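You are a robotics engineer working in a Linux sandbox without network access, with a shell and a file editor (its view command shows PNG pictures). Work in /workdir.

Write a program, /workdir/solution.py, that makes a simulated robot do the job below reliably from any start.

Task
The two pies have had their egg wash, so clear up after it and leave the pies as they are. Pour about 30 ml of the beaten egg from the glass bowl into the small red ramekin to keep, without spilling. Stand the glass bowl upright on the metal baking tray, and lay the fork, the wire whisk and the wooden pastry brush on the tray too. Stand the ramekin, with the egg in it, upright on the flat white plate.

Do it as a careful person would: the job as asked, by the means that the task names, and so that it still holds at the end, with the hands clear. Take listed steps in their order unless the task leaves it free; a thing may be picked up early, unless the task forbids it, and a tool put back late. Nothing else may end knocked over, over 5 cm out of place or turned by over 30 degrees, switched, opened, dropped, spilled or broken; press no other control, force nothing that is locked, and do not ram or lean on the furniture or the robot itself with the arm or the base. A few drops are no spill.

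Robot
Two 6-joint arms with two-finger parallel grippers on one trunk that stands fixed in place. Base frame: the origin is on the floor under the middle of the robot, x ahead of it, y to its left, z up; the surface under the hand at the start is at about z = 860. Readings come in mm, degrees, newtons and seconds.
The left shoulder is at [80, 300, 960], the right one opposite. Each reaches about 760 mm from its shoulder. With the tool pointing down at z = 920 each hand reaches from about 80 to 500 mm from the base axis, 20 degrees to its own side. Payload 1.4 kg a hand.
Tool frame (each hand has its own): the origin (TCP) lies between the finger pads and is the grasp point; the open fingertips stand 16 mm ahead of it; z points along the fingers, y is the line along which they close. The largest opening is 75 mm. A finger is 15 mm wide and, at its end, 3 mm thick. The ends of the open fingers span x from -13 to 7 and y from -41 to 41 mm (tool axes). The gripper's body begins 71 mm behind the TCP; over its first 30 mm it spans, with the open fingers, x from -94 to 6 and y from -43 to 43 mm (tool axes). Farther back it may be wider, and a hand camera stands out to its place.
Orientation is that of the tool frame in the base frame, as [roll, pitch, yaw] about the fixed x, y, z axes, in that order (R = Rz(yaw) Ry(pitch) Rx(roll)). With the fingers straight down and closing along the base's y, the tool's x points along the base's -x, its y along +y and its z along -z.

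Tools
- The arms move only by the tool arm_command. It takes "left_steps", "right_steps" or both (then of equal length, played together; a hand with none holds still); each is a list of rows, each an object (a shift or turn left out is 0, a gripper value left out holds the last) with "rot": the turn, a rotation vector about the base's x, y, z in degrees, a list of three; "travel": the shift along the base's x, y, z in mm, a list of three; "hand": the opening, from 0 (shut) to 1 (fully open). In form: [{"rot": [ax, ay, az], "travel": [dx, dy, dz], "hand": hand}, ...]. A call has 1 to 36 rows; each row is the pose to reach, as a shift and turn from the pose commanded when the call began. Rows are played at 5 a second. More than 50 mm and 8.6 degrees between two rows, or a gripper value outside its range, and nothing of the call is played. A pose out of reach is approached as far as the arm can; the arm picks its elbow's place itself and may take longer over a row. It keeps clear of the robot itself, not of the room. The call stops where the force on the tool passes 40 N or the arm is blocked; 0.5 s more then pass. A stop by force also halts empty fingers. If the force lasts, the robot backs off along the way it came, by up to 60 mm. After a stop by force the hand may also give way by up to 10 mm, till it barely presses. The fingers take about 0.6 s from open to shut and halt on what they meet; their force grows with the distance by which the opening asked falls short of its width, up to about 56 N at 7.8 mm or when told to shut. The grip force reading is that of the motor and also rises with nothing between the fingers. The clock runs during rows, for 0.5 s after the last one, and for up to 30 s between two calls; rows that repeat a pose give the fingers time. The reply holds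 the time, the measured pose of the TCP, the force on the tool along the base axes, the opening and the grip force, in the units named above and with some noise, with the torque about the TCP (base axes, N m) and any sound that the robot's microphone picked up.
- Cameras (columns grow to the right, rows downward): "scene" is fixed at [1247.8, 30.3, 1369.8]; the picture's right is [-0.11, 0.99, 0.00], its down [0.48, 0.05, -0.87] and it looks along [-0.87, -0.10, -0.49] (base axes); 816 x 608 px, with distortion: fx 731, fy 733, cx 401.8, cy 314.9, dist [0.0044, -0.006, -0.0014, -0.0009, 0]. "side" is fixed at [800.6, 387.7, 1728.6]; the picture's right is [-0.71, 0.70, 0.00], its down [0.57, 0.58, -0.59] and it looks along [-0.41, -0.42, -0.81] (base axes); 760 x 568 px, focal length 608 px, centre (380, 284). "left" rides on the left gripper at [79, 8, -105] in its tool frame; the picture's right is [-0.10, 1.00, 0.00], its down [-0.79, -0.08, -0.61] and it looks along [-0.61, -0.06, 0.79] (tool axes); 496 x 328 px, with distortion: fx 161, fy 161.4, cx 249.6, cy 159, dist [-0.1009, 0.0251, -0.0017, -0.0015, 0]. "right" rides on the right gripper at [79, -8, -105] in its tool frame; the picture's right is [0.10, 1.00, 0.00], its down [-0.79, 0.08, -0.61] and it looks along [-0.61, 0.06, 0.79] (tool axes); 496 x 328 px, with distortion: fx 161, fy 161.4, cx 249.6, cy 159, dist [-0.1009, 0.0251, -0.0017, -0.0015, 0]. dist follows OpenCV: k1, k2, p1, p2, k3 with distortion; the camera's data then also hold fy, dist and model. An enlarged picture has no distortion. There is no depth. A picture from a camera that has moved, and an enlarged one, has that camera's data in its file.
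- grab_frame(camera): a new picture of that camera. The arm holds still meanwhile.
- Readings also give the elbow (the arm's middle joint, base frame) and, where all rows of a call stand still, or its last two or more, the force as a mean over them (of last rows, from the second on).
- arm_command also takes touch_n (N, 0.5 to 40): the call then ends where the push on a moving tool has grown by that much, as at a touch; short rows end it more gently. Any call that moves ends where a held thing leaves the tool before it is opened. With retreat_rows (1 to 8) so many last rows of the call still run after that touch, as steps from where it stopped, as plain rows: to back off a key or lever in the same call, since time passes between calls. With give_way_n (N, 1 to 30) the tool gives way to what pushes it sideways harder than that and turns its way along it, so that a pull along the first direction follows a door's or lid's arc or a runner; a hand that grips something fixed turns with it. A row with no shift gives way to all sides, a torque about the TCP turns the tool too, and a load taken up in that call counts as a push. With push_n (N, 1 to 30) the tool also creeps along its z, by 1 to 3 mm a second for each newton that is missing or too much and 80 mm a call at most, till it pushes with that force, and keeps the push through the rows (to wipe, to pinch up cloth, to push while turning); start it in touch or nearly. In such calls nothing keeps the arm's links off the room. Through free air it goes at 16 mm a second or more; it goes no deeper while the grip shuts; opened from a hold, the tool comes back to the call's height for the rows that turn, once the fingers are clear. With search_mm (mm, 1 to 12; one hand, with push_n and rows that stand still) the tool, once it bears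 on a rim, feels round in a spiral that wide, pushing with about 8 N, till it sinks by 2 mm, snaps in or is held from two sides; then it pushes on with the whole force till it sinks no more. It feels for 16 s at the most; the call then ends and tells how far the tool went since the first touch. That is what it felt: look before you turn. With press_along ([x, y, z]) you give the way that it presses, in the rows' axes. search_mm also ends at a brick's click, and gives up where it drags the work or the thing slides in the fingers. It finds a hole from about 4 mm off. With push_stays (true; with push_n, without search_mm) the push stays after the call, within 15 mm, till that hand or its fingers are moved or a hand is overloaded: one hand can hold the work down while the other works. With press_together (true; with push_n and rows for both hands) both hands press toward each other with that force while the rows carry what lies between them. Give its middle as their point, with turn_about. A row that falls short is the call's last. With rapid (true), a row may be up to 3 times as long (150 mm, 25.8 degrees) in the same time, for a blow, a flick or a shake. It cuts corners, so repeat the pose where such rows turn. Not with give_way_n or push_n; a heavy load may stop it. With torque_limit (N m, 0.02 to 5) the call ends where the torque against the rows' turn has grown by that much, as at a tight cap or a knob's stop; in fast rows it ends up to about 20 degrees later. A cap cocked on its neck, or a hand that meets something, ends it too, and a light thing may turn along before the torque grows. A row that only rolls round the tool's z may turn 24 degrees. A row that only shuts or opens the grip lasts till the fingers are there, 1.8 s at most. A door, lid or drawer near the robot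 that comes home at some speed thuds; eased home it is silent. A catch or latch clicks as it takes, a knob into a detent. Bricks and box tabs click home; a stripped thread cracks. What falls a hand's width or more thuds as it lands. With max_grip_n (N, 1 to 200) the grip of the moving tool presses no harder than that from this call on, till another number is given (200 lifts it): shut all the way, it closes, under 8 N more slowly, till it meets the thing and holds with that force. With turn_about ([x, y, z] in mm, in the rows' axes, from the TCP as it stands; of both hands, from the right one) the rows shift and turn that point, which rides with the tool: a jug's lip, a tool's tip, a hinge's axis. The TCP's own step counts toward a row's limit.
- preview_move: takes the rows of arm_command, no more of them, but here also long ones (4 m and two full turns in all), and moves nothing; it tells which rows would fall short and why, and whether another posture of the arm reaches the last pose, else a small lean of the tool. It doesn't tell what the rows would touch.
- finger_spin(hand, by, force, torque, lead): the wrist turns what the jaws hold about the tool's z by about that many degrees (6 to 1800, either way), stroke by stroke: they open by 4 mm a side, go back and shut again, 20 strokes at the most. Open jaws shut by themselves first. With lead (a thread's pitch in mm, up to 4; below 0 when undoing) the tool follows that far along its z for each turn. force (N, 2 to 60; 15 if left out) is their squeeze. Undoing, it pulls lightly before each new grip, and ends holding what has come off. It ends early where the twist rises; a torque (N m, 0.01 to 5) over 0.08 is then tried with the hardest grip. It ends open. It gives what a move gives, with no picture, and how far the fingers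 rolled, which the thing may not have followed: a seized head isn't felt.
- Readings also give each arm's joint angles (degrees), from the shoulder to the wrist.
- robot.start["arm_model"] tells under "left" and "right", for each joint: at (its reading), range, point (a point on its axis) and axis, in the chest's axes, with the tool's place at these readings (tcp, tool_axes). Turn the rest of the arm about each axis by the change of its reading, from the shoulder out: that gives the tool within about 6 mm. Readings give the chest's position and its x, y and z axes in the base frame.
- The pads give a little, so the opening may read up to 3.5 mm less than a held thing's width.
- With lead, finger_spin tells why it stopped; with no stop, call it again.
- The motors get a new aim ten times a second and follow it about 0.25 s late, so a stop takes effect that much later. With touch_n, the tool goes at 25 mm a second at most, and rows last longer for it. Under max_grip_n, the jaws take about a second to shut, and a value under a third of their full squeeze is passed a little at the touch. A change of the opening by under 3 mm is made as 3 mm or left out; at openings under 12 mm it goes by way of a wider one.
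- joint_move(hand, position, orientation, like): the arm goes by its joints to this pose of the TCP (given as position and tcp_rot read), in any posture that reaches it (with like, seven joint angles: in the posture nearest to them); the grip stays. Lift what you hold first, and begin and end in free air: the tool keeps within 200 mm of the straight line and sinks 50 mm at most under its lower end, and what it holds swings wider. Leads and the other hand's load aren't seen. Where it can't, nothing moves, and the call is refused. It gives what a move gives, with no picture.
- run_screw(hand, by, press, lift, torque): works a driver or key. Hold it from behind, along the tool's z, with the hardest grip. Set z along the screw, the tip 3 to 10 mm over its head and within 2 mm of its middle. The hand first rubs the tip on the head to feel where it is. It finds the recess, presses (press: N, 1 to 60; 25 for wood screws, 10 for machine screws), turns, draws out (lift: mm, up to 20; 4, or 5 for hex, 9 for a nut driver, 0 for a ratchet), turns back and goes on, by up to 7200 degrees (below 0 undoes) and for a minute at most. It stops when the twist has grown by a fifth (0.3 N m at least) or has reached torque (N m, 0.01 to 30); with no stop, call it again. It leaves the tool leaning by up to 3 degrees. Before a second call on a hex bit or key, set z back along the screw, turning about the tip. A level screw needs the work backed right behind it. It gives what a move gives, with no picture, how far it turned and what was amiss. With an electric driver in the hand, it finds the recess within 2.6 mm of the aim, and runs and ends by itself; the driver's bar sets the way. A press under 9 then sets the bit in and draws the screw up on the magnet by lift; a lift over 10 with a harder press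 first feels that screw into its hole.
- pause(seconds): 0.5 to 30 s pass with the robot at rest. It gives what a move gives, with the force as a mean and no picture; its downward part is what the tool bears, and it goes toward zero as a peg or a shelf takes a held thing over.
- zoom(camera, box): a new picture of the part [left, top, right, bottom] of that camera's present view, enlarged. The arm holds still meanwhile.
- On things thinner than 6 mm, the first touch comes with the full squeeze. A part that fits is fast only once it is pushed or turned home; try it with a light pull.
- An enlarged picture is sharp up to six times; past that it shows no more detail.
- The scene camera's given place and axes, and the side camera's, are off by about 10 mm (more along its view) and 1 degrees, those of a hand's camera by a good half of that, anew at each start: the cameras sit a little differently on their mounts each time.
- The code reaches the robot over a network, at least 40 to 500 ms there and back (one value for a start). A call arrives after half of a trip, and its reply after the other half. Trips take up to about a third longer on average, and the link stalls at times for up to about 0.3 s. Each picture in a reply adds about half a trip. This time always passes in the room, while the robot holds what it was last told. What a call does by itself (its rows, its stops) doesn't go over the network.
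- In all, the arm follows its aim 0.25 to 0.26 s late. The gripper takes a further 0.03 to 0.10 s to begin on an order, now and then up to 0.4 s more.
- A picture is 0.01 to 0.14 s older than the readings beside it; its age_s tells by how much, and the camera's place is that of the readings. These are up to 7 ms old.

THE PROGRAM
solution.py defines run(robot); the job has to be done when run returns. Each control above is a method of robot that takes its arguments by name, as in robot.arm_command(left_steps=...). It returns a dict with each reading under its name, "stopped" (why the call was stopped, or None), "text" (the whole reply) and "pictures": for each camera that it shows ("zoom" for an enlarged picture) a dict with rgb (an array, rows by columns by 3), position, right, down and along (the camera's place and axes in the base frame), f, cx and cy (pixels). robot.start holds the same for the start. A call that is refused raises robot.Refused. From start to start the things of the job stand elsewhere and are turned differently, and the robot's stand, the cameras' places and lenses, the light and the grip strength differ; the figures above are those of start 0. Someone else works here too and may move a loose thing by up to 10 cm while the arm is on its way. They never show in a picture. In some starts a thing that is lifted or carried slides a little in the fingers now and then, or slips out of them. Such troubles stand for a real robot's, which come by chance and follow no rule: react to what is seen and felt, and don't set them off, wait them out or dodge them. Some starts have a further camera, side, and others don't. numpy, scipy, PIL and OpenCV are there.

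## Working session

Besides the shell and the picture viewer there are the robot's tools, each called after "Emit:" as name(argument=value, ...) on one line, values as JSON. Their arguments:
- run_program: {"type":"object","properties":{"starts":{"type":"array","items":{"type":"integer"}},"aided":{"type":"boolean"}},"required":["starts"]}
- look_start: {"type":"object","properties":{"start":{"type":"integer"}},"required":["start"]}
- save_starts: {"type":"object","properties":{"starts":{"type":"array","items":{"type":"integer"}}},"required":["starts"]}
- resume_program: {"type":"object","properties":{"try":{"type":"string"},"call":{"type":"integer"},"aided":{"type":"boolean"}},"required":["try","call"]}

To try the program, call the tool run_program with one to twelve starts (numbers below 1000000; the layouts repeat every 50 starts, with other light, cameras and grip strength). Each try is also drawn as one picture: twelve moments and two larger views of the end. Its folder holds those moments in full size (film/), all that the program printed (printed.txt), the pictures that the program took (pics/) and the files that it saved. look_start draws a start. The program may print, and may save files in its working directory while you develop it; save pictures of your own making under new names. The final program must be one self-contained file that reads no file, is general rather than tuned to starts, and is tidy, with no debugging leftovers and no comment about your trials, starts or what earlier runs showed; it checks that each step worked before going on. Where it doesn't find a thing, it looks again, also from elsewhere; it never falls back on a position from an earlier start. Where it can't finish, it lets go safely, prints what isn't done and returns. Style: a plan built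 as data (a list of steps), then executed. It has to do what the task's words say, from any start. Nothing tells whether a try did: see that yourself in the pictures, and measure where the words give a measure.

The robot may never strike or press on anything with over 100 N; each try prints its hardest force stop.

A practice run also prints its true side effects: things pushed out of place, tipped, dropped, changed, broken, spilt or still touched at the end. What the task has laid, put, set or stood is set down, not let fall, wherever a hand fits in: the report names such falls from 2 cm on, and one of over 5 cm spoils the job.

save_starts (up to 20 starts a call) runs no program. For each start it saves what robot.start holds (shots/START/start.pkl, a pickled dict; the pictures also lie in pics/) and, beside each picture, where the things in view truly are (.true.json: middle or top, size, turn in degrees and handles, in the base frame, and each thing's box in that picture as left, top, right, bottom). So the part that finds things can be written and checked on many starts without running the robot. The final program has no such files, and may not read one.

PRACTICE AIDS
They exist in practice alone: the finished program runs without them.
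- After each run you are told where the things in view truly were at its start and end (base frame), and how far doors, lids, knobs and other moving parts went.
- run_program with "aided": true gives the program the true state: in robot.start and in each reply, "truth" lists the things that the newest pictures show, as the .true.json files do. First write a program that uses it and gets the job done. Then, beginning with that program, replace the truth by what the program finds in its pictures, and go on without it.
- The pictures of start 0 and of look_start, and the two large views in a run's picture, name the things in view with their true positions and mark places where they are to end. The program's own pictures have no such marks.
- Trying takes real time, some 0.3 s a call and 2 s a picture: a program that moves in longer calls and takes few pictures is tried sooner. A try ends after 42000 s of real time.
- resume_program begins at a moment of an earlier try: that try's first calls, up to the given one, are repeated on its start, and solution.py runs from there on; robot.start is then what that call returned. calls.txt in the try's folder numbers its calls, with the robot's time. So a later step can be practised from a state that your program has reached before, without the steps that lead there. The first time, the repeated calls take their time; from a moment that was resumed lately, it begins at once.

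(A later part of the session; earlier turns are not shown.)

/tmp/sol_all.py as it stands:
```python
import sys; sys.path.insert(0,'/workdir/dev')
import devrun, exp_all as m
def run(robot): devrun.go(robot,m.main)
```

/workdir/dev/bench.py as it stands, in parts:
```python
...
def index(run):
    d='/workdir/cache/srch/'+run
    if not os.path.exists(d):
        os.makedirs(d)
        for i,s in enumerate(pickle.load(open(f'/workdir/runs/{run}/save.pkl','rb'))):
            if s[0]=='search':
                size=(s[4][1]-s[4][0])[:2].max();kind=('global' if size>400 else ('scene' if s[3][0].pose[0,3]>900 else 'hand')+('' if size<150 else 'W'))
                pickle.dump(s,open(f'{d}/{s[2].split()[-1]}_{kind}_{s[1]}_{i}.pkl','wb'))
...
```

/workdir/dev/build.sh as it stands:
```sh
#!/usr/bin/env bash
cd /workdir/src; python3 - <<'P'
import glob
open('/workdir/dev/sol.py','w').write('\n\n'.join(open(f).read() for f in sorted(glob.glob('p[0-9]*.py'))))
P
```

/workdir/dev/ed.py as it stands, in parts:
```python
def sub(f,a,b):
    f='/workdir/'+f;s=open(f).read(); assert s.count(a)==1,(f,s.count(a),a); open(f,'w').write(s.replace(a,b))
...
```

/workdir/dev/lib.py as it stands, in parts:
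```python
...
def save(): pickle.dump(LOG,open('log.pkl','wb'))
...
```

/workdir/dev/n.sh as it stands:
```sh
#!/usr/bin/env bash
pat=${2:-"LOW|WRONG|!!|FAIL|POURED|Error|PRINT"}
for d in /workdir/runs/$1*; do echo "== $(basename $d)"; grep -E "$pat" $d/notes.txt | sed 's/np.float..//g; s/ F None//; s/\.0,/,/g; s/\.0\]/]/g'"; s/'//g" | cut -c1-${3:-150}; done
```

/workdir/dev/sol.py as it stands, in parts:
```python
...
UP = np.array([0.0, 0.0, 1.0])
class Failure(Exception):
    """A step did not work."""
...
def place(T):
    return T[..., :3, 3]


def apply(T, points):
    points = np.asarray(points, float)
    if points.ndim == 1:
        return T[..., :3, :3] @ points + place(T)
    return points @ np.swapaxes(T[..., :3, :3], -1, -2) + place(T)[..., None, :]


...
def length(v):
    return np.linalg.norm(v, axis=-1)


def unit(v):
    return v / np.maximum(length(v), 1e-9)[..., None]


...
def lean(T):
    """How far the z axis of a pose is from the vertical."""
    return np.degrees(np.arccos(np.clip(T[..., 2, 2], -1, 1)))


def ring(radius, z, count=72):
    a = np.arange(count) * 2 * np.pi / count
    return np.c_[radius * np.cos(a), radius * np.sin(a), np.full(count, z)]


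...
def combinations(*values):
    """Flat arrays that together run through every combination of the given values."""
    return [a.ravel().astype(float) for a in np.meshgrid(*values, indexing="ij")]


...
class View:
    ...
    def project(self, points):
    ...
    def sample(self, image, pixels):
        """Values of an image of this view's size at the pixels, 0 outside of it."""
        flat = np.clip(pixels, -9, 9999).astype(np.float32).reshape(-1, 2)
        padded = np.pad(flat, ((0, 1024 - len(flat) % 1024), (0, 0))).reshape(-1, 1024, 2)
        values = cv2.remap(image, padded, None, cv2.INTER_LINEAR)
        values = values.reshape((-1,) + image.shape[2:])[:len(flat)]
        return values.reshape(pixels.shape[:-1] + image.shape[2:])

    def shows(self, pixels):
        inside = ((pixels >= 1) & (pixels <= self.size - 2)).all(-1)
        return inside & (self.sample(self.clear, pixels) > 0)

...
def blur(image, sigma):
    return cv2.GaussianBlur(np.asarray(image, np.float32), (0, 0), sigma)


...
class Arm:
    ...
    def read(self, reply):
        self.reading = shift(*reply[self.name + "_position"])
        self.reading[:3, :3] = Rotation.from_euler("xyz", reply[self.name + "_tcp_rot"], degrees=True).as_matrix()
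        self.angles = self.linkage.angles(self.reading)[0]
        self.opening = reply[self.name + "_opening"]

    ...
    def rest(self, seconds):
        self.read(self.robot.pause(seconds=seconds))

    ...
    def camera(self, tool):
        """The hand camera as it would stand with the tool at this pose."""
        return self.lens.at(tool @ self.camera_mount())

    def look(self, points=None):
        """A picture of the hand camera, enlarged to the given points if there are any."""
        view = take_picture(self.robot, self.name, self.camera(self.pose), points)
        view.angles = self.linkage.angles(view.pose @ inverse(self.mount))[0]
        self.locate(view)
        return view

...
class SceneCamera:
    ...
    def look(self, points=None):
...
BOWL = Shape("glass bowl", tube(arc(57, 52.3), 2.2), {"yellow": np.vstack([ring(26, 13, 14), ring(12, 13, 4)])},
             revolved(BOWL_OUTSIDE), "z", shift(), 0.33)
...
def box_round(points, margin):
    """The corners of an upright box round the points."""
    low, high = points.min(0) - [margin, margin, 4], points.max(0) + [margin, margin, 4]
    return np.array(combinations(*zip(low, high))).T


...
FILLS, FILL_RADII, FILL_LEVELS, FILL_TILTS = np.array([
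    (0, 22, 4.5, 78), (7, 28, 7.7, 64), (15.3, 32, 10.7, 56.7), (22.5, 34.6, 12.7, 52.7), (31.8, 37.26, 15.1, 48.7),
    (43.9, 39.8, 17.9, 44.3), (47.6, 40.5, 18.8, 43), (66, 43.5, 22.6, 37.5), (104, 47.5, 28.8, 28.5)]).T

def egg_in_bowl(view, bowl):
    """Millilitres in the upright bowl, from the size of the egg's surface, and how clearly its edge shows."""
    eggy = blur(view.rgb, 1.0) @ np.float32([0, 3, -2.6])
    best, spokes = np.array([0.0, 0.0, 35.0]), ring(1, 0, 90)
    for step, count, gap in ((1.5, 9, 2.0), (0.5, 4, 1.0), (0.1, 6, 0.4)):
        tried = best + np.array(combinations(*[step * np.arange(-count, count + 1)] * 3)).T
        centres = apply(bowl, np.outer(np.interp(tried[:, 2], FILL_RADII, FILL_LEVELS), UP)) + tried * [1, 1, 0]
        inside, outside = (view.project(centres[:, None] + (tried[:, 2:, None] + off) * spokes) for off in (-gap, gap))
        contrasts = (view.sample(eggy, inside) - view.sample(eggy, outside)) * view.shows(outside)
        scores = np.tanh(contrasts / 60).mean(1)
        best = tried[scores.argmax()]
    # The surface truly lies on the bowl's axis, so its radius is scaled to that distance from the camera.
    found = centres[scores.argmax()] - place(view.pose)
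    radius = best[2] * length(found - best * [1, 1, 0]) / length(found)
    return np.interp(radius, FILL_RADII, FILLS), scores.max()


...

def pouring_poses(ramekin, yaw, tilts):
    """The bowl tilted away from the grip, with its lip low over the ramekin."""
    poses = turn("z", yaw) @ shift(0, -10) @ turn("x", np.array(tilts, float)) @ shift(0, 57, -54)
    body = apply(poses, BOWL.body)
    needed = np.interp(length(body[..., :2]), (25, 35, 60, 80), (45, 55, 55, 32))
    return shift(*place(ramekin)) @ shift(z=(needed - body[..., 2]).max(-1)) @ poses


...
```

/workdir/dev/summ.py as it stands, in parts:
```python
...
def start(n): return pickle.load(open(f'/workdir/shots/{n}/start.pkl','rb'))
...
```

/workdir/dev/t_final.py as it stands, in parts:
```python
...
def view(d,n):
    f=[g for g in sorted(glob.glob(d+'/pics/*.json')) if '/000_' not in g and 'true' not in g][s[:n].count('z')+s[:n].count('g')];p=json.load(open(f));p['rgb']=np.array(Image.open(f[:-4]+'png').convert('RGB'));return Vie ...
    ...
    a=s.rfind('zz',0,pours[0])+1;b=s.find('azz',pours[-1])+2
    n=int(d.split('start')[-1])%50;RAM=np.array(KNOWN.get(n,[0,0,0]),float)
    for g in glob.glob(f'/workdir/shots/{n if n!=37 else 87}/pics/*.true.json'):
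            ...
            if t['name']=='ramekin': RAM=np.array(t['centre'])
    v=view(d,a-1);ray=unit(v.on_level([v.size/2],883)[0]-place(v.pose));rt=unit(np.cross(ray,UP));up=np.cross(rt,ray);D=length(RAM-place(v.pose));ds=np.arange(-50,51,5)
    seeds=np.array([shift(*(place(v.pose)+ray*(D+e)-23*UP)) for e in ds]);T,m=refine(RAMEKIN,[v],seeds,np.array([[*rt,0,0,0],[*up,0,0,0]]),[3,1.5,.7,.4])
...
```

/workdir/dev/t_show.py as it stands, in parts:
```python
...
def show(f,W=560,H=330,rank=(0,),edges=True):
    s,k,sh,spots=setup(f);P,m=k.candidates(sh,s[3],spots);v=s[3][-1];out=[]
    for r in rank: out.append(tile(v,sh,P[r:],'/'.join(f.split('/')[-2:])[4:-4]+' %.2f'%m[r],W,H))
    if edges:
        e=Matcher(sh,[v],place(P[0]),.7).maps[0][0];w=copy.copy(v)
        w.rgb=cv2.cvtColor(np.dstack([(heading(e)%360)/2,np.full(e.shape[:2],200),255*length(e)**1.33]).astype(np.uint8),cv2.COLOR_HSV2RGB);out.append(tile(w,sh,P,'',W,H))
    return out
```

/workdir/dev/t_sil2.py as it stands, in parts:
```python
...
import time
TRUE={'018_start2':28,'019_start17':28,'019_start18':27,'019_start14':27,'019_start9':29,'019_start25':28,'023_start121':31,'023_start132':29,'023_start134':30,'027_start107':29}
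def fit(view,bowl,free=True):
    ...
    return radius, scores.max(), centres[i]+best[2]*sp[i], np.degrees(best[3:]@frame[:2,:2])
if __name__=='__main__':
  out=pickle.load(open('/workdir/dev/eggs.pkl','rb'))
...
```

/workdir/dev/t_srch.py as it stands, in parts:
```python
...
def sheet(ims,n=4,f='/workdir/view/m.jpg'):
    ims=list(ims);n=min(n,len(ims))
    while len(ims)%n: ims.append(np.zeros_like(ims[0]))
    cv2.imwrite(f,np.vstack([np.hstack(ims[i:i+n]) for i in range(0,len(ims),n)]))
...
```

```bash
cd /workdir && cat > dev/t_107.py <<'E'
from bench import *
from t_sil2 import fit
out=pickle.load(open('/workdir/dev/eggs.pkl','rb'));ims=[]
for n,i in (('028_start107',1),('027_start107',1),('023_start121',-1),('018_start2',0),('020_start44',0),('020_start28',-1)):
    v,P=out[n][i];r,c,pts,t=fit(v,P);print(n,place(v.pose).round(),v.focal,r,t)
    im=np.ascontiguousarray(v.rgb[...,::-1])
    for p in v.project(pts[::2]): cv2.circle(im,np.round(p).astype(int),1,(255,0,0),-1)
    for p in v.project(apply(P,ring(57,54.5))): cv2.circle(im,np.round(p).astype(int),1,(0,255,0),-1)
    c=v.project(apply(P,[0,0,28]));h=v.focal[0]/length(place(P)-place(v.pose))*66
    M=np.array([[330/h,0,330-c[0]*330/h],[0,330/h,235-c[1]*330/h]]);ims.append(cv2.warpAffine(im,M,(660,440),flags=cv2.INTER_CUBIC))
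sheet(ims,2,'/workdir/view/g.jpg')
E
python3 dev/t_107.py; cat runs/028_start107/pics/000_scene.json | head -c 600
```

```text
028_start107 [1251.  314. 1368.] [3259.5 3259.5] 33.45041714055941 [-2.34 -0.5 ]
027_start107 [1250.  314. 1367.] [3021. 3021.] 32.5375548021607 [-2.36 -0.12]
023_start121 [1207.  241. 1361.] [2997.9 2997.9] 32.88531193290798 [-0.1  0. ]
018_start2 [1169.  499. 1346.] [2998.9 2998.9] 39.70458761850723 [-0.73 -0.01]
020_start44 [1102.  578. 1326.] [3098.4 3098.4] 39.932751318891455 [-0.58 -0.27]
020_start28 [1361.  622. 1538.] [4396.1 4396.1] 32.60151348951699 [ 0.03 -0.34]
{"position": [1260.0, 314.5, 1379.3], "right": [-0.4319, 0.9019, 0.0], "down": [0.414, 0.1982, -0.8884], "along": [-0.8013, -0.3837, -0.459], "f": 752.8, "cx": 401.8, "cy": 314.9, "fy": 754.8, "dist": [0.0044, -0.006, -0.0014, -0.0009, 0], "model": "radial", "age_s": 0.06}
```

View /workdir/view/g.jpg

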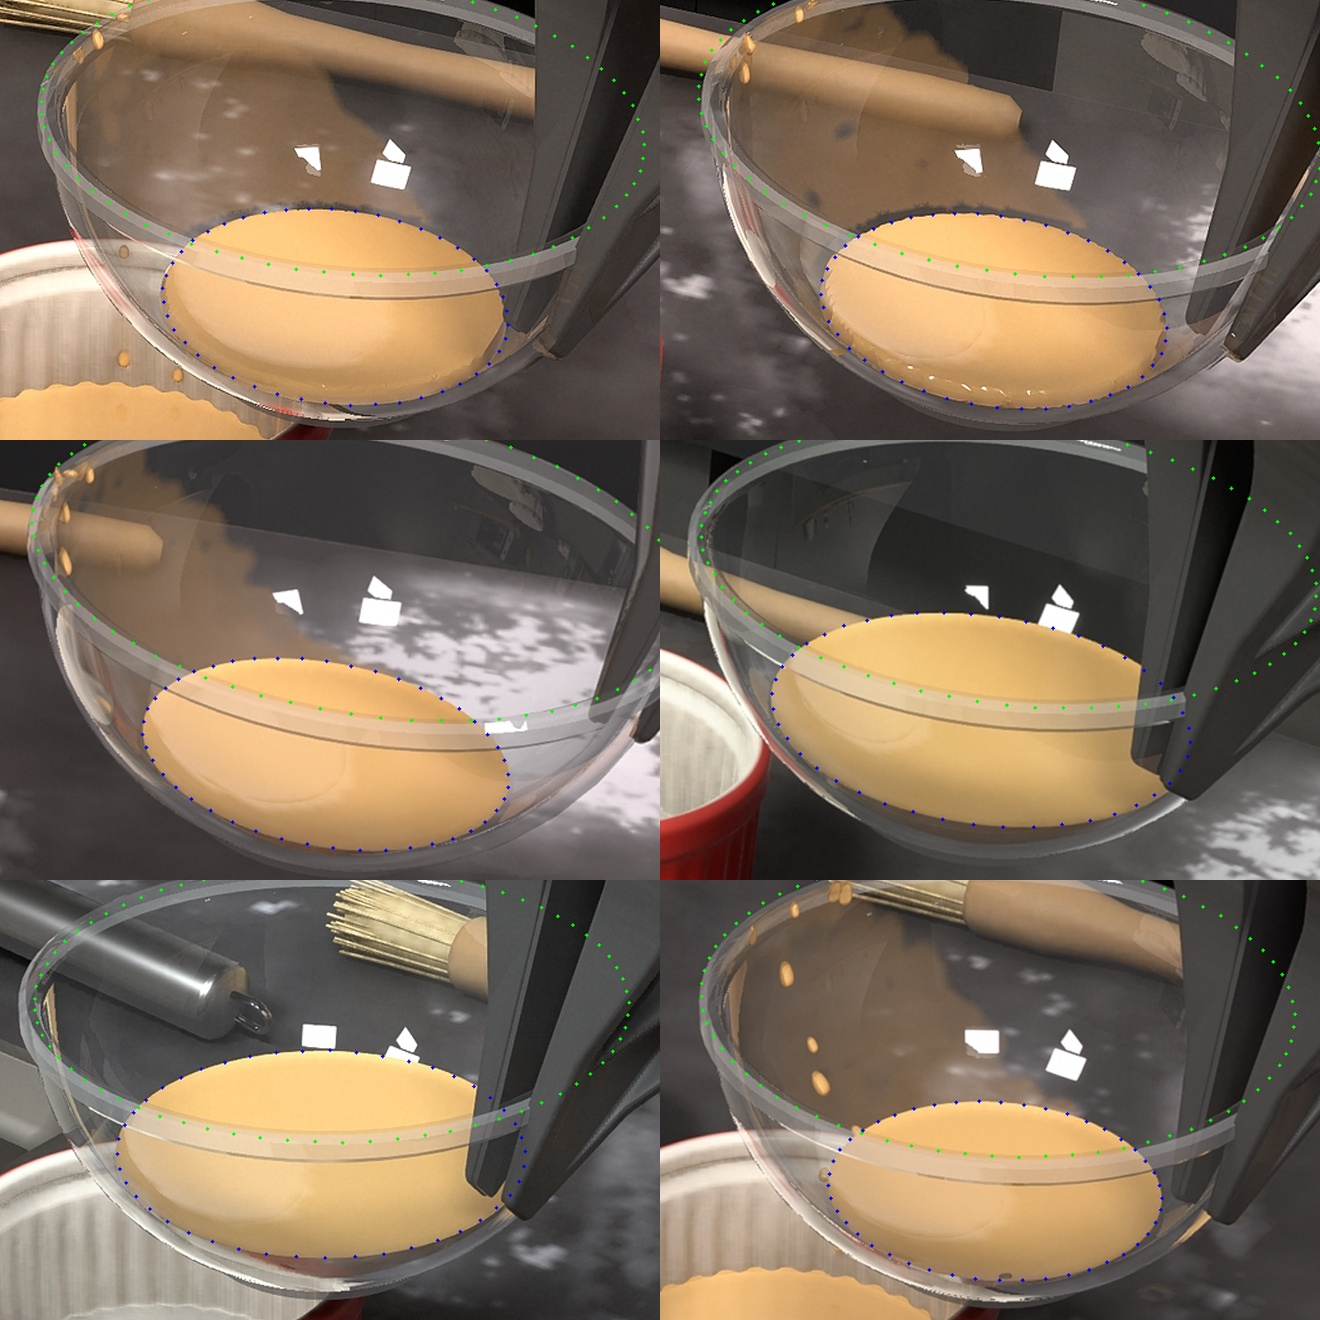

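```bash
cd /workdir && cat > dev/t_sil3.py <<'E'
from bench import *
import time
TRUE={'018_start2':28,'019_start17':28,'019_start18':27,'019_start14':27,'019_start9':29,'019_start25':28,'023_start121':31,'023_start132':29,'023_start134':30,'027_start107':29}
def fit(view,bowl,free=1,power=1):
    eggy = blur(view.rgb, 1.0) @ np.float32([0, 3, -2.6])
    best, spokes = np.array([0.0, 0.0, 35.0,1.5*free]), ring(1, 0, 90)
    near=np.maximum(spokes@unit((place(view.pose)-place(bowl))*[1,1,0]),0)[:,None]**power*UP
    for step, count, gap in ((1.5, 9, 2.0), (0.5, 4, 1.0), (0.2, 4, 0.5), (0.1, 3, 0.4)):
        span=step*np.arange(-count, count + 1)
        tried = best + np.array(combinations(span,span,span,span if free and step<1 else [0])).T
        centres = apply(bowl, np.outer(np.interp(tried[:, 2], FILL_RADII, FILL_LEVELS), UP)) + tried[:,:3] * [1, 1, 0]
        edge=centres[:,None]+tried[:,2:3,None]*spokes-tried[:,3:,None]*near
        inside, outside = (view.project(edge + off * spokes) for off in (-gap, gap))
        contrasts = (view.sample(eggy, inside) - view.sample(eggy, outside)) * view.shows(outside)
        scores = np.tanh(contrasts / 60).mean(1)
        best = tried[scores.argmax()]
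    i=scores.argmax()
    found = centres[i] - place(view.pose)
    radius = best[2] * length(found - best[:3] * [1, 1, 0]) / length(found)
    return radius, scores.max(), edge[i], best[3]
if __name__=='__main__':
  out=pickle.load(open('/workdir/dev/eggs.pkl','rb'))
  for n,S in out.items():
    if n not in TRUE and '107' not in n: continue
    ray=unit(place(S[0][0].pose)-place(S[0][1]));t='';V=[]
    for v,P in (S[0],S[-1]):
        R=[fit(v,P,0),fit(v,P,1,1),fit(v,P,1,2),fit(v,P,1,3)]
        t+=' | '+' '.join('%.1f(%2.0f)%.1f'%(b[0],100*b[1],b[3]) for b in R);V.append([np.interp(b[0],FILL_RADII,FILLS) for b in R])
    print(n[:3],n[9:].ljust(3),TRUE.get(n,'  '),np.subtract(*V).round(1),t)
E
python3 dev/t_sil3.py; python3 dev/t_final.py 022 024 >/dev/null
```

```text
018 2   28 [28.7 25.7 25.6 28.1]  | 40.4(58)0.0 39.8(57)0.7 39.9(57)0.7 40.4(58)-0.0 | 33.1(59)0.0 33.0(59)0.2 33.3(59)-0.2 33.3(59)-0.3
019 14  27 [26.9 25.6 25.6 25.6]  | 42.0(54)0.0 41.5(52)0.5 41.5(51)0.6 41.5(51)0.5 | 36.6(51)0.0 36.2(47)0.5 36.2(47)0.5 36.2(46)0.6
019 17  28 [29.  28.2 28.6 28.6]  | 41.8(69)0.0 41.8(69)-0.0 41.8(69)-0.0 41.8(69)-0.0 | 35.7(73)0.0 35.9(74)-0.4 35.8(74)-0.3 35.8(74)-0.3
019 18  27 [27.8 24.8 24.3 24.3]  | 40.7(65)0.0 40.0(56)0.8 40.1(57)0.6 40.1(56)0.6 | 34.0(68)0.0 33.8(64)0.3 34.0(68)-0.0 34.0(68)-0.0
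019 25  28 [26.1 18.7 27.9 26.1]  | 41.1(37)0.0 39.1(35)2.3 40.8(37)0.3 40.8(37)0.4 | 35.3(41)0.0 34.3(41)1.2 34.4(40)1.2 34.9(41)0.6
019 9   29 [28.8 28.6 26.8 27.4]  | 40.1(55)0.0 39.6(49)0.4 39.6(48)0.4 39.7(50)0.3 | 32.5(50)0.0 31.4(38)0.8 32.2(49)0.2 32.2(49)0.2
023 121 31 [30.8 31.1 31.1 30.8]  | 40.7(64)0.0 40.7(65)-0.1 40.7(65)-0.2 40.7(65)-0.2 | 33.0(79)0.0 32.9(79)0.2 32.9(79)0.1 33.0(79)0.0
023 132 29 [28.3 27.2 27.2 27.2]  | 41.5(60)0.0 41.2(58)0.4 41.2(58)0.4 41.2(57)0.4 | 35.4(74)0.0 35.2(74)0.2 35.2(74)0.2 35.2(74)0.2
023 134 30 [28.4 27.2 27.2 27.2]  | 41.4(60)0.0 41.1(58)0.3 41.1(57)0.3 41.1(56)0.3 | 35.3(74)0.0 35.1(73)0.1 35.1(73)0.1 35.1(73)0.1
027 107 29 [28.1 25.3 21.8 27.8]  | 40.0(46)0.0 38.7(59)2.5 38.0(57)3.4 39.3(55)1.6 | 32.5(55)0.0 31.1(70)2.5 31.2(67)2.3 31.2(66)2.4
028 107    [34.9 29.4 31.2 31.8]  | 40.2(45)0.0 38.9(54)2.4 39.3(51)1.9 39.4(50)1.7 | 29.9(57)0.0 29.6(65)2.7 29.5(64)2.9 29.5(64)2.9
029 107    [30.4 26.8 26.4 28.6]  | 40.3(45)0.0 38.6(56)2.7 38.7(54)2.6 39.2(52)2.0 | 32.3(48)0.0 30.2(64)4.0 30.6(60)3.1 30.6(58)3.1
```

View /workdir/view/g.jpg

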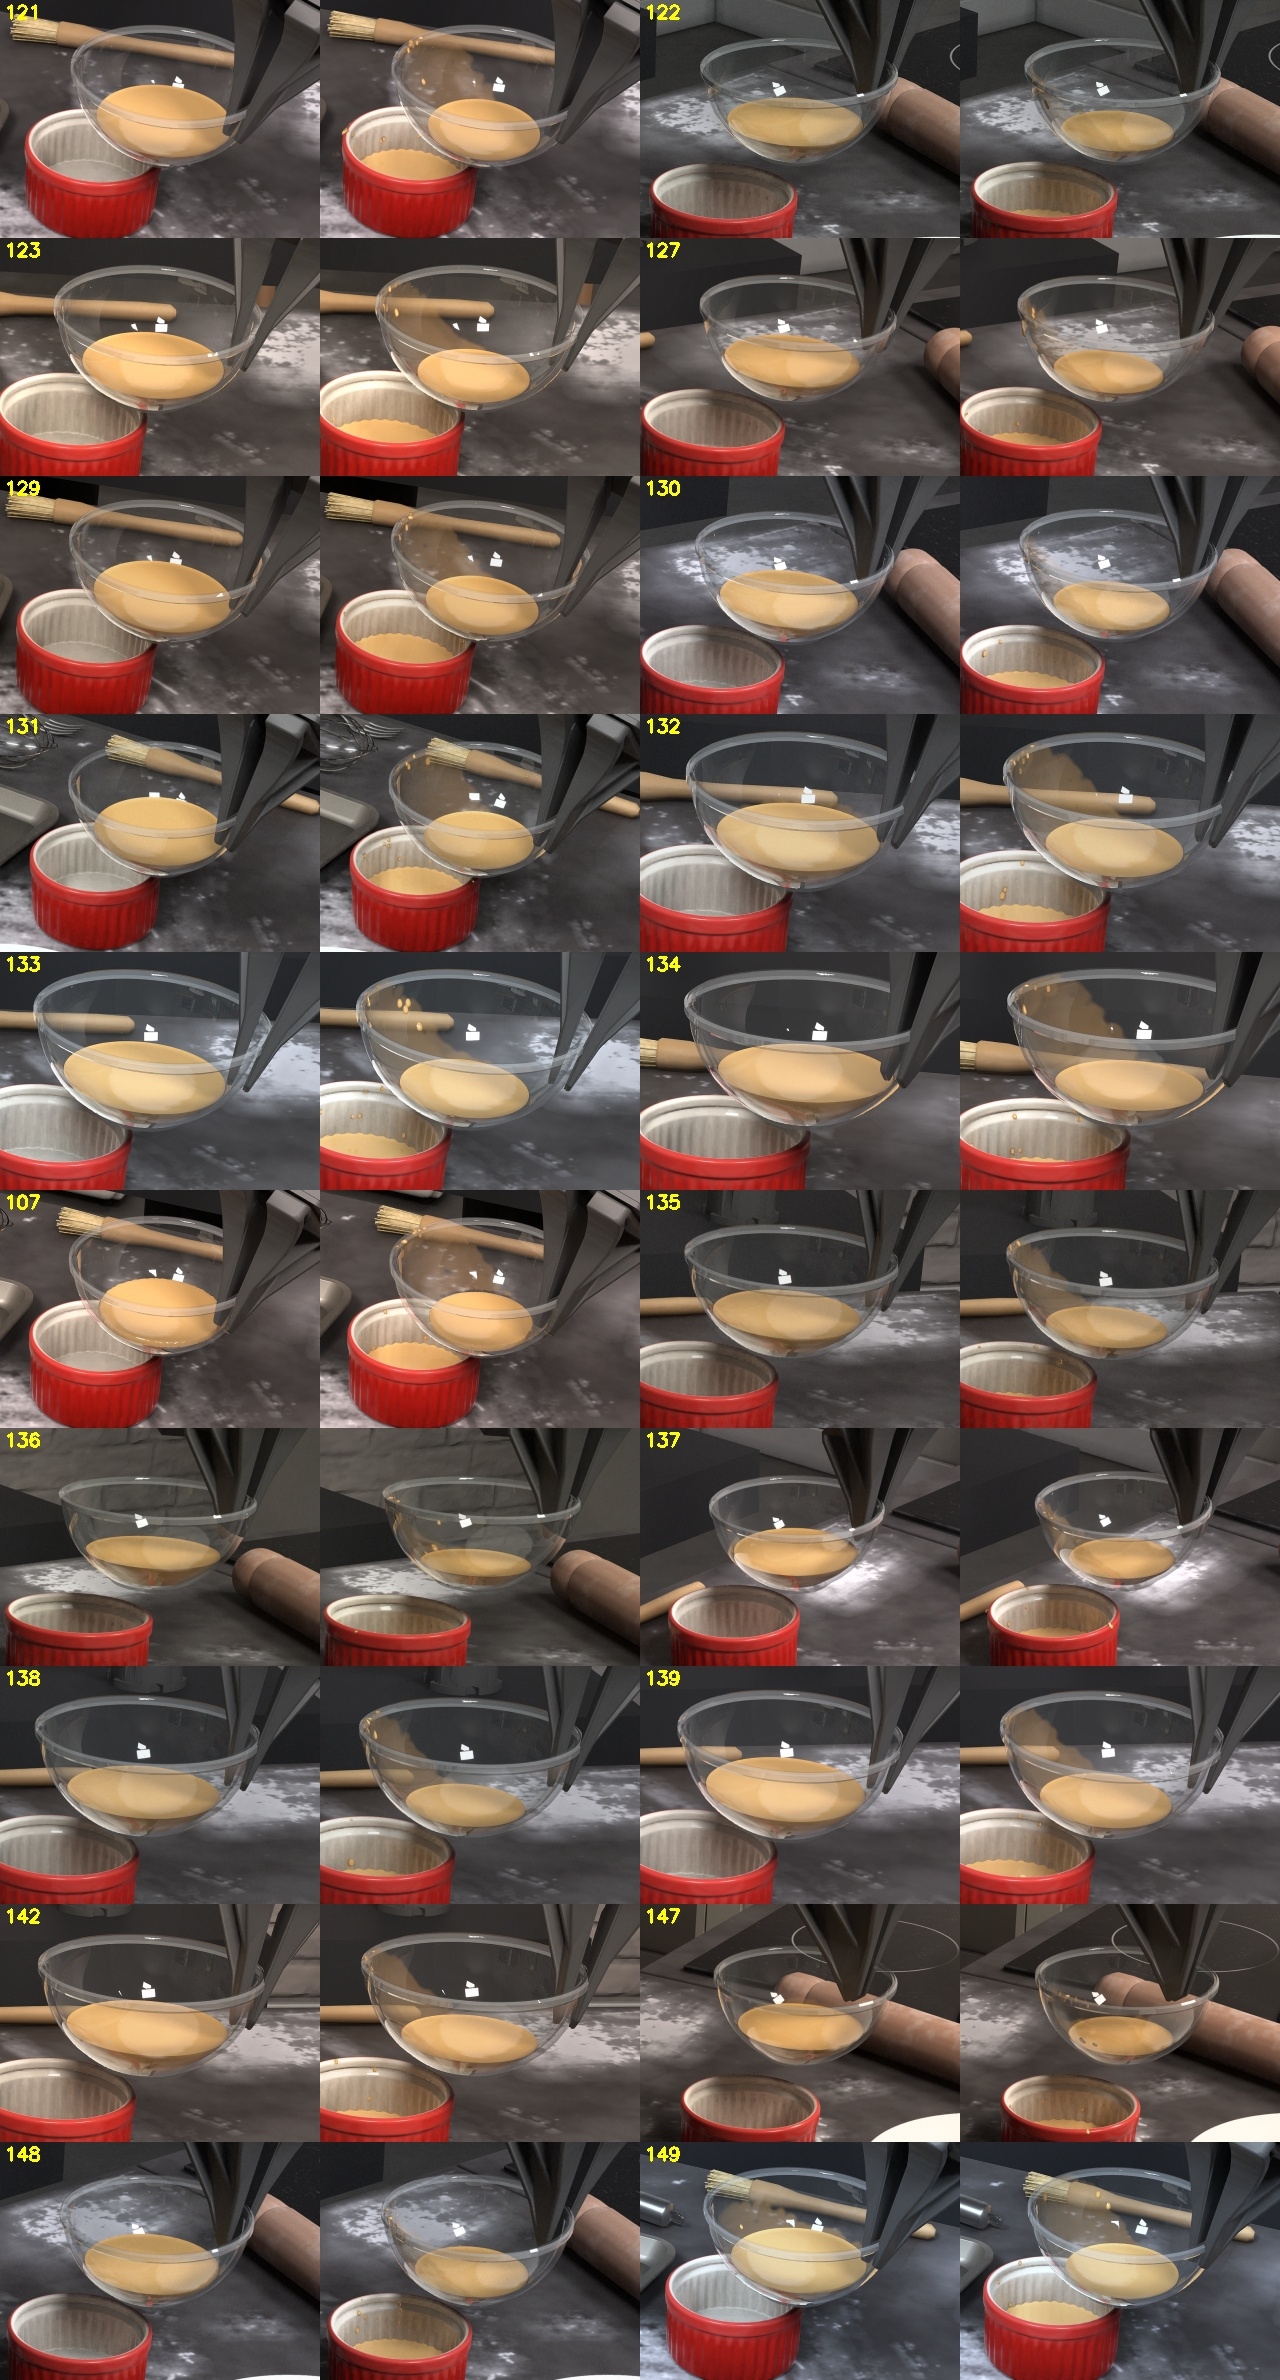

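```bash
cd /workdir && sed 's/exp_all/exp_spill/' /tmp/sol_all.py > solution.py; for n in 0 100 1 101 2 102 3 103 4 104; do python3 -c "import json;print($n,json.load(open('shots/$n/pics/000_scene.json'))['position'])"; done
```

```text
0 [1247.8, 30.3, 1369.8]
100 [1168.6, 326.8, 1382.4]
1 [1234.7, -226.6, 1257.6]
101 [1266.0, -97.5, 1239.8]
2 [1163.6, 497.8, 1358.8]
102 [1497.5, 555.9, 1514.1]
3 [1341.9, 689.6, 1472.1]
103 [1200.2, 308.9, 1320.7]
4 [1340.1, -127.0, 1396.4]
104 [1193.5, -513.7, 1351.3]
```

Emit:
run_program(starts=[57,157], aided=true)

```text
start 57: the simulator could not run this start; take another

start 157: the program ran to its end; ended at 213 s after 104 calls; force stops 0; side effects: spilled 23 ml or g; something was spilt; picture: runs/030_start157/film.png
truly, at the start (base frame, mm): glass bowl middle [388.0, 272.0, 887.0], turned -11.0 degrees; ramekin middle [580.0, 70.0, 883.0], turned 90.0 degrees; baking sheet top [630.0, -200.0, 864.0], turned 90.0 degrees; fork middle [373.0, -197.0, 866.0], turned -96.0 degrees; whisk middle [440.0, -200.0, 887.0], turned 90.0 degrees; pastry brush middle [371.0, 51.0, 869.0], turned -87.0 degrees; side plate middle [750.0, 110.0, 870.0], turned 90.0 degrees; baking tray middle [630.0, -200.0, 869.0], turned 90.0 degrees; rolling pin middle [659.0, 280.0, 881.0], turned -15.0 degrees; flour bag middle [627.0, -471.0, 946.0], turned 134.0 degrees; dough ball middle [588.0, -583.0, 884.0]; pastry trimmings middle [712.0, -556.0, 876.0]; frying pan middle [721.0, 595.0, 903.0], turned 70.0 degrees
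truly, at the end (base frame, mm): glass bowl middle [387.0, 271.0, 887.0], turned -9.0 degrees; ramekin middle [580.0, 70.0, 883.0], turned 90.0 degrees; baking sheet top [630.0, -200.0, 864.0], turned 90.0 degrees; fork middle [373.0, -197.0, 866.0], turned -96.0 degrees; whisk middle [440.0, -200.0, 887.0], turned 90.0 degrees; pastry brush middle [371.0, 51.0, 869.0], turned -87.0 degrees; side plate middle [750.0, 110.0, 870.0], turned 90.0 degrees; rolling pin middle [659.0, 280.0, 881.0], turned -15.0 degrees; frying pan middle [721.0, 595.0, 903.0], turned 70.0 degrees
truly, parts that move: hob power key slides from 0 (shut) to 2 (open) mm: -0 at the start, -0 to -0 on the way, -0 at the end; hob minus key slides from 0 (shut) to 2 (open) mm: -0 at the start, -0 to -0 on the way, -0 at the end
fills [46.4 17.4] 29.0
```

```bash
cd /workdir && cp dev/sol.py solution.py; cat > dev/t_107.py <<'E'
from bench import *
from t_sil3 import fit
out=pickle.load(open('/workdir/dev/eggs.pkl','rb'));ims=[]
for d in sorted(glob.glob('/workdir/runs/'+sys.argv[1]+'*')):
  if not os.path.exists(d+'/save.pkl'): continue
  out[d.split('/')[-1]]=S=[(s[2],s[3]) for s in pickle.load(open(d+'/save.pkl','rb')) if s[0]=='egg']
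  for v,P in (S[0],S[-1]):
    r,c,pts,t=fit(v,P,0);b=fit(v,P);print(d,place(v.pose).round(),r,c,b[0],b[1],b[3])
    im=np.ascontiguousarray(v.rgb[...,::-1])
    for p in v.project(pts[::2]): cv2.circle(im,np.round(p).astype(int),1,(255,0,0),-1)
    c=v.project(apply(P,[0,0,28]));h=v.focal[0]/length(place(P)-place(v.pose))*66
    M=np.array([[250/h,0,250-c[0]*250/h],[0,250/h,150-c[1]*250/h]]);ims.append(cv2.warpAffine(im,M,(500,310),flags=cv2.INTER_CUBIC))
pickle.dump(out,open('/workdir/dev/eggs.pkl','wb'))
sheet(ims,2,'/workdir/view/g.jpg')
E
python3 dev/t_107.py 030
```

```text
/workdir/runs/030_start157 [1334.  236. 1295.] 40.494035252521506 0.36166626 38.7203619066206 0.48940963 2.3000000000000003
/workdir/runs/030_start157 [1334.  236. 1295.] 32.54220346588936 0.42994452 32.0885483547933 0.5408198 3.1
```

View /workdir/view/g.jpg

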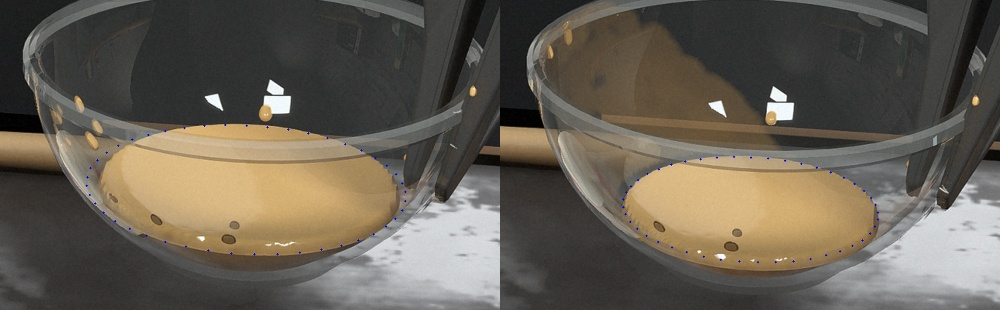

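```bash
cd /workdir && grep -n "def egg_in_bowl" src/*; cat dev/ed.py | head -20; python3 - <<'E'
import glob
f=[g for g in glob.glob('/workdir/src/*.py') if 'def egg_in_bowl' in open(g).read()][0]
s=open(f).read()
a=s.index('def egg_in_bowl');b=s.index('def pouring_poses')
new='''def egg_outline(view, bowl, thickness):
    """Fit a disc whose near edge shows with this thickness to the egg in the upright bowl.

    Returns its radius and how clearly its edge shows."""
    eggy = blur(view.rgb, 1.0) @ np.float32([0, 3, -2.6])
    best, spokes = np.array([0.0, 0.0, 35.0]), ring(1, 0, 90)
    skirt = np.outer(thickness * np.maximum(spokes[:, :2] @ unit((place(view.pose) - place(bowl))[:2]), 0), -UP)
    for step, count, gap in ((1.5, 9, 2.0), (0.5, 4, 1.0), (0.1, 6, 0.4)):
        tried = best + np.array(combinations(*[step * np.arange(-count, count + 1)] * 3)).T
        centres = apply(bowl, np.outer(np.interp(tried[:, 2], FILL_RADII, FILL_LEVELS), UP)) + tried * [1, 1, 0]
        edges = centres[:, None] + tried[:, 2:, None] * spokes + skirt
        inside, outside = (view.project(edges + off * spokes) for off in (-gap, gap))
        contrasts = (view.sample(eggy, inside) - view.sample(eggy, outside)) * view.shows(outside)
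        scores = np.tanh(contrasts / 60).mean(1)
        best = tried[scores.argmax()]
    # The surface truly lies on the bowl's axis, so its radius is scaled to that distance from the camera.
    found = centres[scores.argmax()] - place(view.pose)
    return best[2] * length(found - best * [1, 1, 0]) / length(found), scores.max()


def egg_in_bowl(view, bowl):
    """Millilitres in the upright bowl, and how clearly they show. The egg's edge may be sharp or rounded."""
    sharp, rounded = (egg_outline(view, bowl, thickness) for thickness in (0, 2.6))
    radius, clarity = rounded if rounded[1] > 1.08 * sharp[1] else sharp
    return np.interp(radius, FILL_RADII, FILLS), clarity


def gauge_bowl(kitchen):
    load = kitchen.load
    view = kitchen.scene.look(box_round(apply(load.pose, BOWL.body), 8))
    fill, clarity = egg_in_bowl(view, load.pose)
    if clarity < 0.2:
        raise Failure("the egg in the bowl cannot be made out")
    return fill


'''
open(f,'w').write(s[:a]+new+s[b:])
E
bash dev/build.sh; cat > dev/t_sil4.py <<'E'
from bench import *
from t_sil3 import TRUE
TRUE['030_start157']=23
for n,S in pickle.load(open('/workdir/dev/eggs.pkl','rb')).items():
    R=[egg_outline(v,P,2.6)[1]/egg_outline(v,P,0)[1] for v,P in S];F=[egg_in_bowl(v,P)[0] for v,P in S]
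    if max(R)>.88 or n in TRUE: print(n,np.round(R,2),np.round(F,1),round(F[0]-F[-1],1),TRUE.get(n,''))
E
sed -i 's/^from t_sil3/np.set_printoptions(precision=2)\nfrom t_sil3/' dev/t_sil4.py; python3 dev/t_sil4.py
```

```text
src/p7_steps.py:149:def egg_in_bowl(view, bowl):
def sub(f,a,b):
    f='/workdir/'+f;s=open(f).read(); assert s.count(a)==1,(f,s.count(a),a); open(f,'w').write(s.replace(a,b))
def between(f,a,z,b):
    f='/workdir/'+f;s=open(f).read(); assert s.count(a)==1,(f,s.count(a),a); i=s.index(a);j=s.index(z,i) if z else len(s); open(f,'w').write(s[:i]+b+s[j:])
016_start2 [0.9 0.8 0.8] [47.1 26.9 18.5] 28.6 
018_start2 [0.85 0.79 0.76] [46.9 29.6 18.2] 28.7 28
019_start14 [0.65 0.72 0.65] [56.5 41.3 29.6] 26.9 27
019_start17 [0.71 0.68 0.84] [55.3 40.  26.3] 29.0 28
019_start18 [0.63 0.59 0.46] [48.1 32.3 20.9] 27.1 27
019_start25 [0.94 0.9  0.9 ] [51.2 35.4 25.1] 26.1 28
019_start9 [0.51 0.49 0.77] [44.8 27.2 16.6] 28.1 29
020_start25 [0.82 1.15 0.77 0.69] [52.7 24.7 27.  22.6] 30.1 
023_start121 [0.8  0.75 0.78] [48.9 32.8 18. ] 30.8 31
023_start132 [0.64 0.56 0.56] [53.5 36.  25.1] 28.3 29
023_start134 [0.58 0.54 0.54] [53.2 35.9 24.8] 28.4 30
027_start107 [1.27 1.27 1.31] [38.6 16.6 13.1] 25.5 29
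028_start107 [1.2  1.27 1.15] [39.2 19.2 10.3] 28.9 
029_start107 [1.25 1.24 1.26] [38.8 17.4 13.1] 25.8 
029_start25 [0.89 0.74 0.76] [52.4 38.5 20.1] 32.3 
030_start157 [1.5  1.27] [37.1 16.5] 20.7 23
```

```bash
cd /workdir && python3 - <<'E'
import sys;sys.path.insert(0,'dev')
from ed import *
sub('src/p7_steps.py','return best[2] * length(found - best * [1, 1, 0]) / length(found), scores.max()','return best[2] * length(found - best * [1, 1, 0]) / length(found) + 0.4 * thickness, scores.max()')
sub('src/p7_steps.py','Returns its radius and how clearly its edge shows.','Returns the radius at which the egg meets the wall, and how clearly its edge shows.')
E
bash dev/build.sh; python3 dev/t_sil4.py | tail -9; bash dev/n.sh 020_start25 "egg|tip|held glass|PRINT" | head -20; cat > /tmp/a.py <<'E'
import sys;sys.path.insert(0,'/workdir/dev')
from bench import *
from t_sil3 import fit
S=pickle.load(open('/workdir/dev/eggs.pkl','rb'))['020_start25'];ims=[]
for v,P in S[1:3]:
    im=np.ascontiguousarray((v.rgb[...,::-1]*(0.7+0.3*v.clear[...,None])).astype(np.uint8));print(egg_outline(v,P,0),egg_outline(v,P,2.6),lean(P))
    for k,c in ((0,(255,0,0)),(1,(0,255,0))):
        for p in v.project(fit(v,P,k)[2]): cv2.circle(im,np.round(p).astype(int),1,c,-1)
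    ims.append(im[80:480,100:716])
sheet(ims,2,'/workdir/view/g.jpg')
E
python3 /tmp/a.py
```

```text
020_start25 [0.82 1.15 0.77 0.69] [52.7 28.4 27.  22.6] 30.1 
023_start121 [0.8  0.75 0.78] [48.9 32.8 18. ] 30.8 31
023_start132 [0.64 0.56 0.56] [53.5 36.  25.1] 28.3 29
023_start134 [0.58 0.54 0.54] [53.2 35.9 24.8] 28.4 30
027_start107 [1.27 1.27 1.31] [43.6 19.5 15.3] 28.3 29
028_start107 [1.2  1.27 1.15] [44.2 22.  12.5] 31.7 
029_start107 [1.25 1.24 1.26] [43.8 20.3 15.2] 28.6 
029_start25 [0.89 0.74 0.76] [52.4 38.5 20.1] 32.3 
030_start157 [1.5  1.27] [42.1 19.4] 22.7 23
== 020_start25
[31]   held glass bowl 0.60 [ 0.   4.2 -0.6  0.3 -0.9  0. ] depth 23 ez -0 et 0
[33]   held glass bowl 0.59 [ 0.  -1.3  0.  -0.1 -0.2  0. ] depth 23 ez -0 et 0
[37] egg ((52.68417060276284), (0.55611783))
[37] tip 11 48.2 [52.7]
[44]   held glass bowl 0.60 [ 2.9 -1.1 -1.   0.6 -2.5 -0. ] depth 22 ez -1 et 0
[47] egg ((32.36808705289541), (0.3299162))
[47] tip 1 52.3 [52.7 32.4]
[54]   held glass bowl 0.55 [-3.  -3.3 -2.2 -0.   0.4  0. ] depth 20 ez -3 et 0
[57] egg ((27.00058884423017), (0.5415284))
[57] tip 1 54.2 [52.7 32.4 27. ]
[64]   held glass bowl 0.58 [ 0.  -6.5 -4.4 -0.3 -4.5  0.1] depth 16 ez -7 et 0
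[67] egg ((22.576660853770353), (0.5446497))
[73]   held glass bowl 0.44 [  0.  -14.8  -3.6   0.6   0.6   0. ] depth 13 ez -10 et -0
[105]   held glass bowl 0.55 [ 0.   4.1 -0.3  1.2 -0.4  0. ] depth 24 ez 0 et 0
[108]   held glass bowl 0.36 [ 0.   2.5  2.4 -0.   0.9  0. ] depth 26 ez 2 et 1
(np.float64(37.37925133176482), np.float32(0.3299162)) (np.float64(36.276406264292284), np.float32(0.3805016)) 0.17934901140806178
(np.float64(35.88726519630669), np.float32(0.5415284)) (np.float64(35.57788284334489), np.float32(0.41893137)) 0.14209165945812438
```

View /workdir/view/g.jpg

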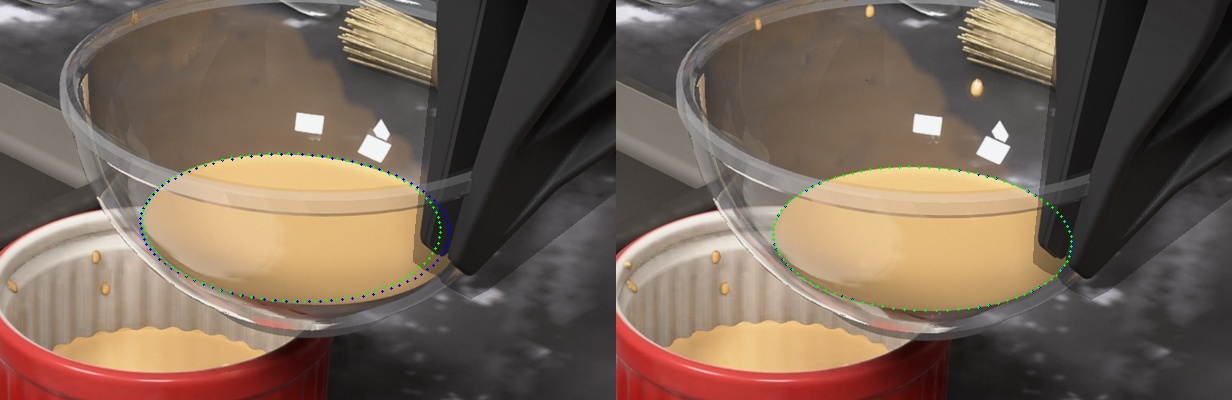

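```bash
cd /workdir && python3 - <<'E'
import sys;sys.path.insert(0,'dev')
from ed import *
sub('src/p7_steps.py','''def gauge_bowl(kitchen):
    load = kitchen.load
''','''def gauge_bowl(kitchen):
    """Millilitres in the held bowl, once the egg has stopped swaying."""
    load = kitchen.load
    load.arm.rest(2)
''')
sub('dev/t_final.py',"    n=int(d.split","    G2=[m.start()+2 for m in re.finditer('zpz',s)];back=1\n    if G2 and 'swaying' in open(d+'/solution.py').read(): a,b,back=G2[0],[g for g in G2 if g>pours[-1]][0],2\n    n=int(d.split")
sub('dev/t_final.py',"v=view(d,a-1)","v=view(d,a-back)")
E
bash dev/build.sh; cp dev/sol.py solution.py; cat runs/024_start139/printed.txt; grep -vE "(arm_command|zoom|grab_frame|pause)$" runs/024_start139/calls.txt runs/022_start121/calls.txt | cut -c1-250; cat dev/t_calls.py; ls runs/024_start139/film
```

```text
Poured 31 ml of egg.
Trouble: the right hand was stopped on its way.
import sys; sys.path.insert(0,'/workdir/dev')
from harness import *
run,a,b=sys.argv[1],int(sys.argv[2]),int(sys.argv[3]);names=sys.argv[4:]
st,rec=pickle.load(open(f'/workdir/runs/{run}/rec.pkl','rb'))
for i in range(a,min(b,len(rec))):
    n,kw,r=rec[i];h='left' if 'left_steps' in kw else 'right' if 'right_steps' in kw else None
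    tr=[(t['name'][:5],[int(x) for x in t['centre']],t.get('yaw'),t.get('tilt')) for t in r.get('truth') or [] if any(x in t['name'] for x in names)]
    print(i+1,n[:5],h and (h[0],len(kw[h+'_steps']),r['clock'],r[h+'_position'],r[h+'_opening'],r[h+'_force']) or kw.get('camera'),*tr)
00_0s.png
01_18s.png
02_36s.png
03_62s.png
04_90s.png
05_144s.png
06_171s.png
07_204s.png
08_245s.png
09_315s.png
10_377s.png
11_437s.png
```

```bash
cd /workdir && python3 - <<'E'
import glob,cv2,numpy as np
d='runs/024_start139'
L=[l.split() for l in open(d+'/calls.txt') if l[0].isdigit()]
print(''.join((('\n%d:'%int(l[0])) if int(l[0])%50==1 else '')+l[3][0] for l in L))
P=[g for g in sorted(glob.glob(d+'/pics/*.png')) if '/000_' not in g]
C=[l for l in L if l[3][0] in 'zg'];ims=[]
for p,c in zip(P,C):
    if int(c[0])>125:
        im=cv2.resize(cv2.imread(p),(200,140),interpolation=cv2.INTER_AREA);cv2.putText(im,c[0],(2,14),0,.5,(0,255,255),1);ims.append(im)
ims+=[ims[0]*0]*(-len(ims)%8)
cv2.imwrite('view/g.jpg',np.vstack([np.hstack(ims[i:i+8]) for i in range(0,len(ims),8)]))
E
```

```text
1:aaagagagagagagagagagagaagagagagagagagagagagazzzzga
51:zzzzzzaazzzzzzaaazazaaaazazaazzaaazapapzazzaaazapa
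101:pzazzzzaaazzaaaaaazzzaazzazzaaaaapaaaazzzzzzzzazzz
151:zzzzzzazzzaazzazzaaaaaaaazaaaaaazzzaazzzazzzzaaaaa
201:azaaaaaazzzaazzazzaaaaaaazaaaaaazzzaazazaaaaaaazaa
251:aazzaaaaaazzzzzzzzzzzzz
```

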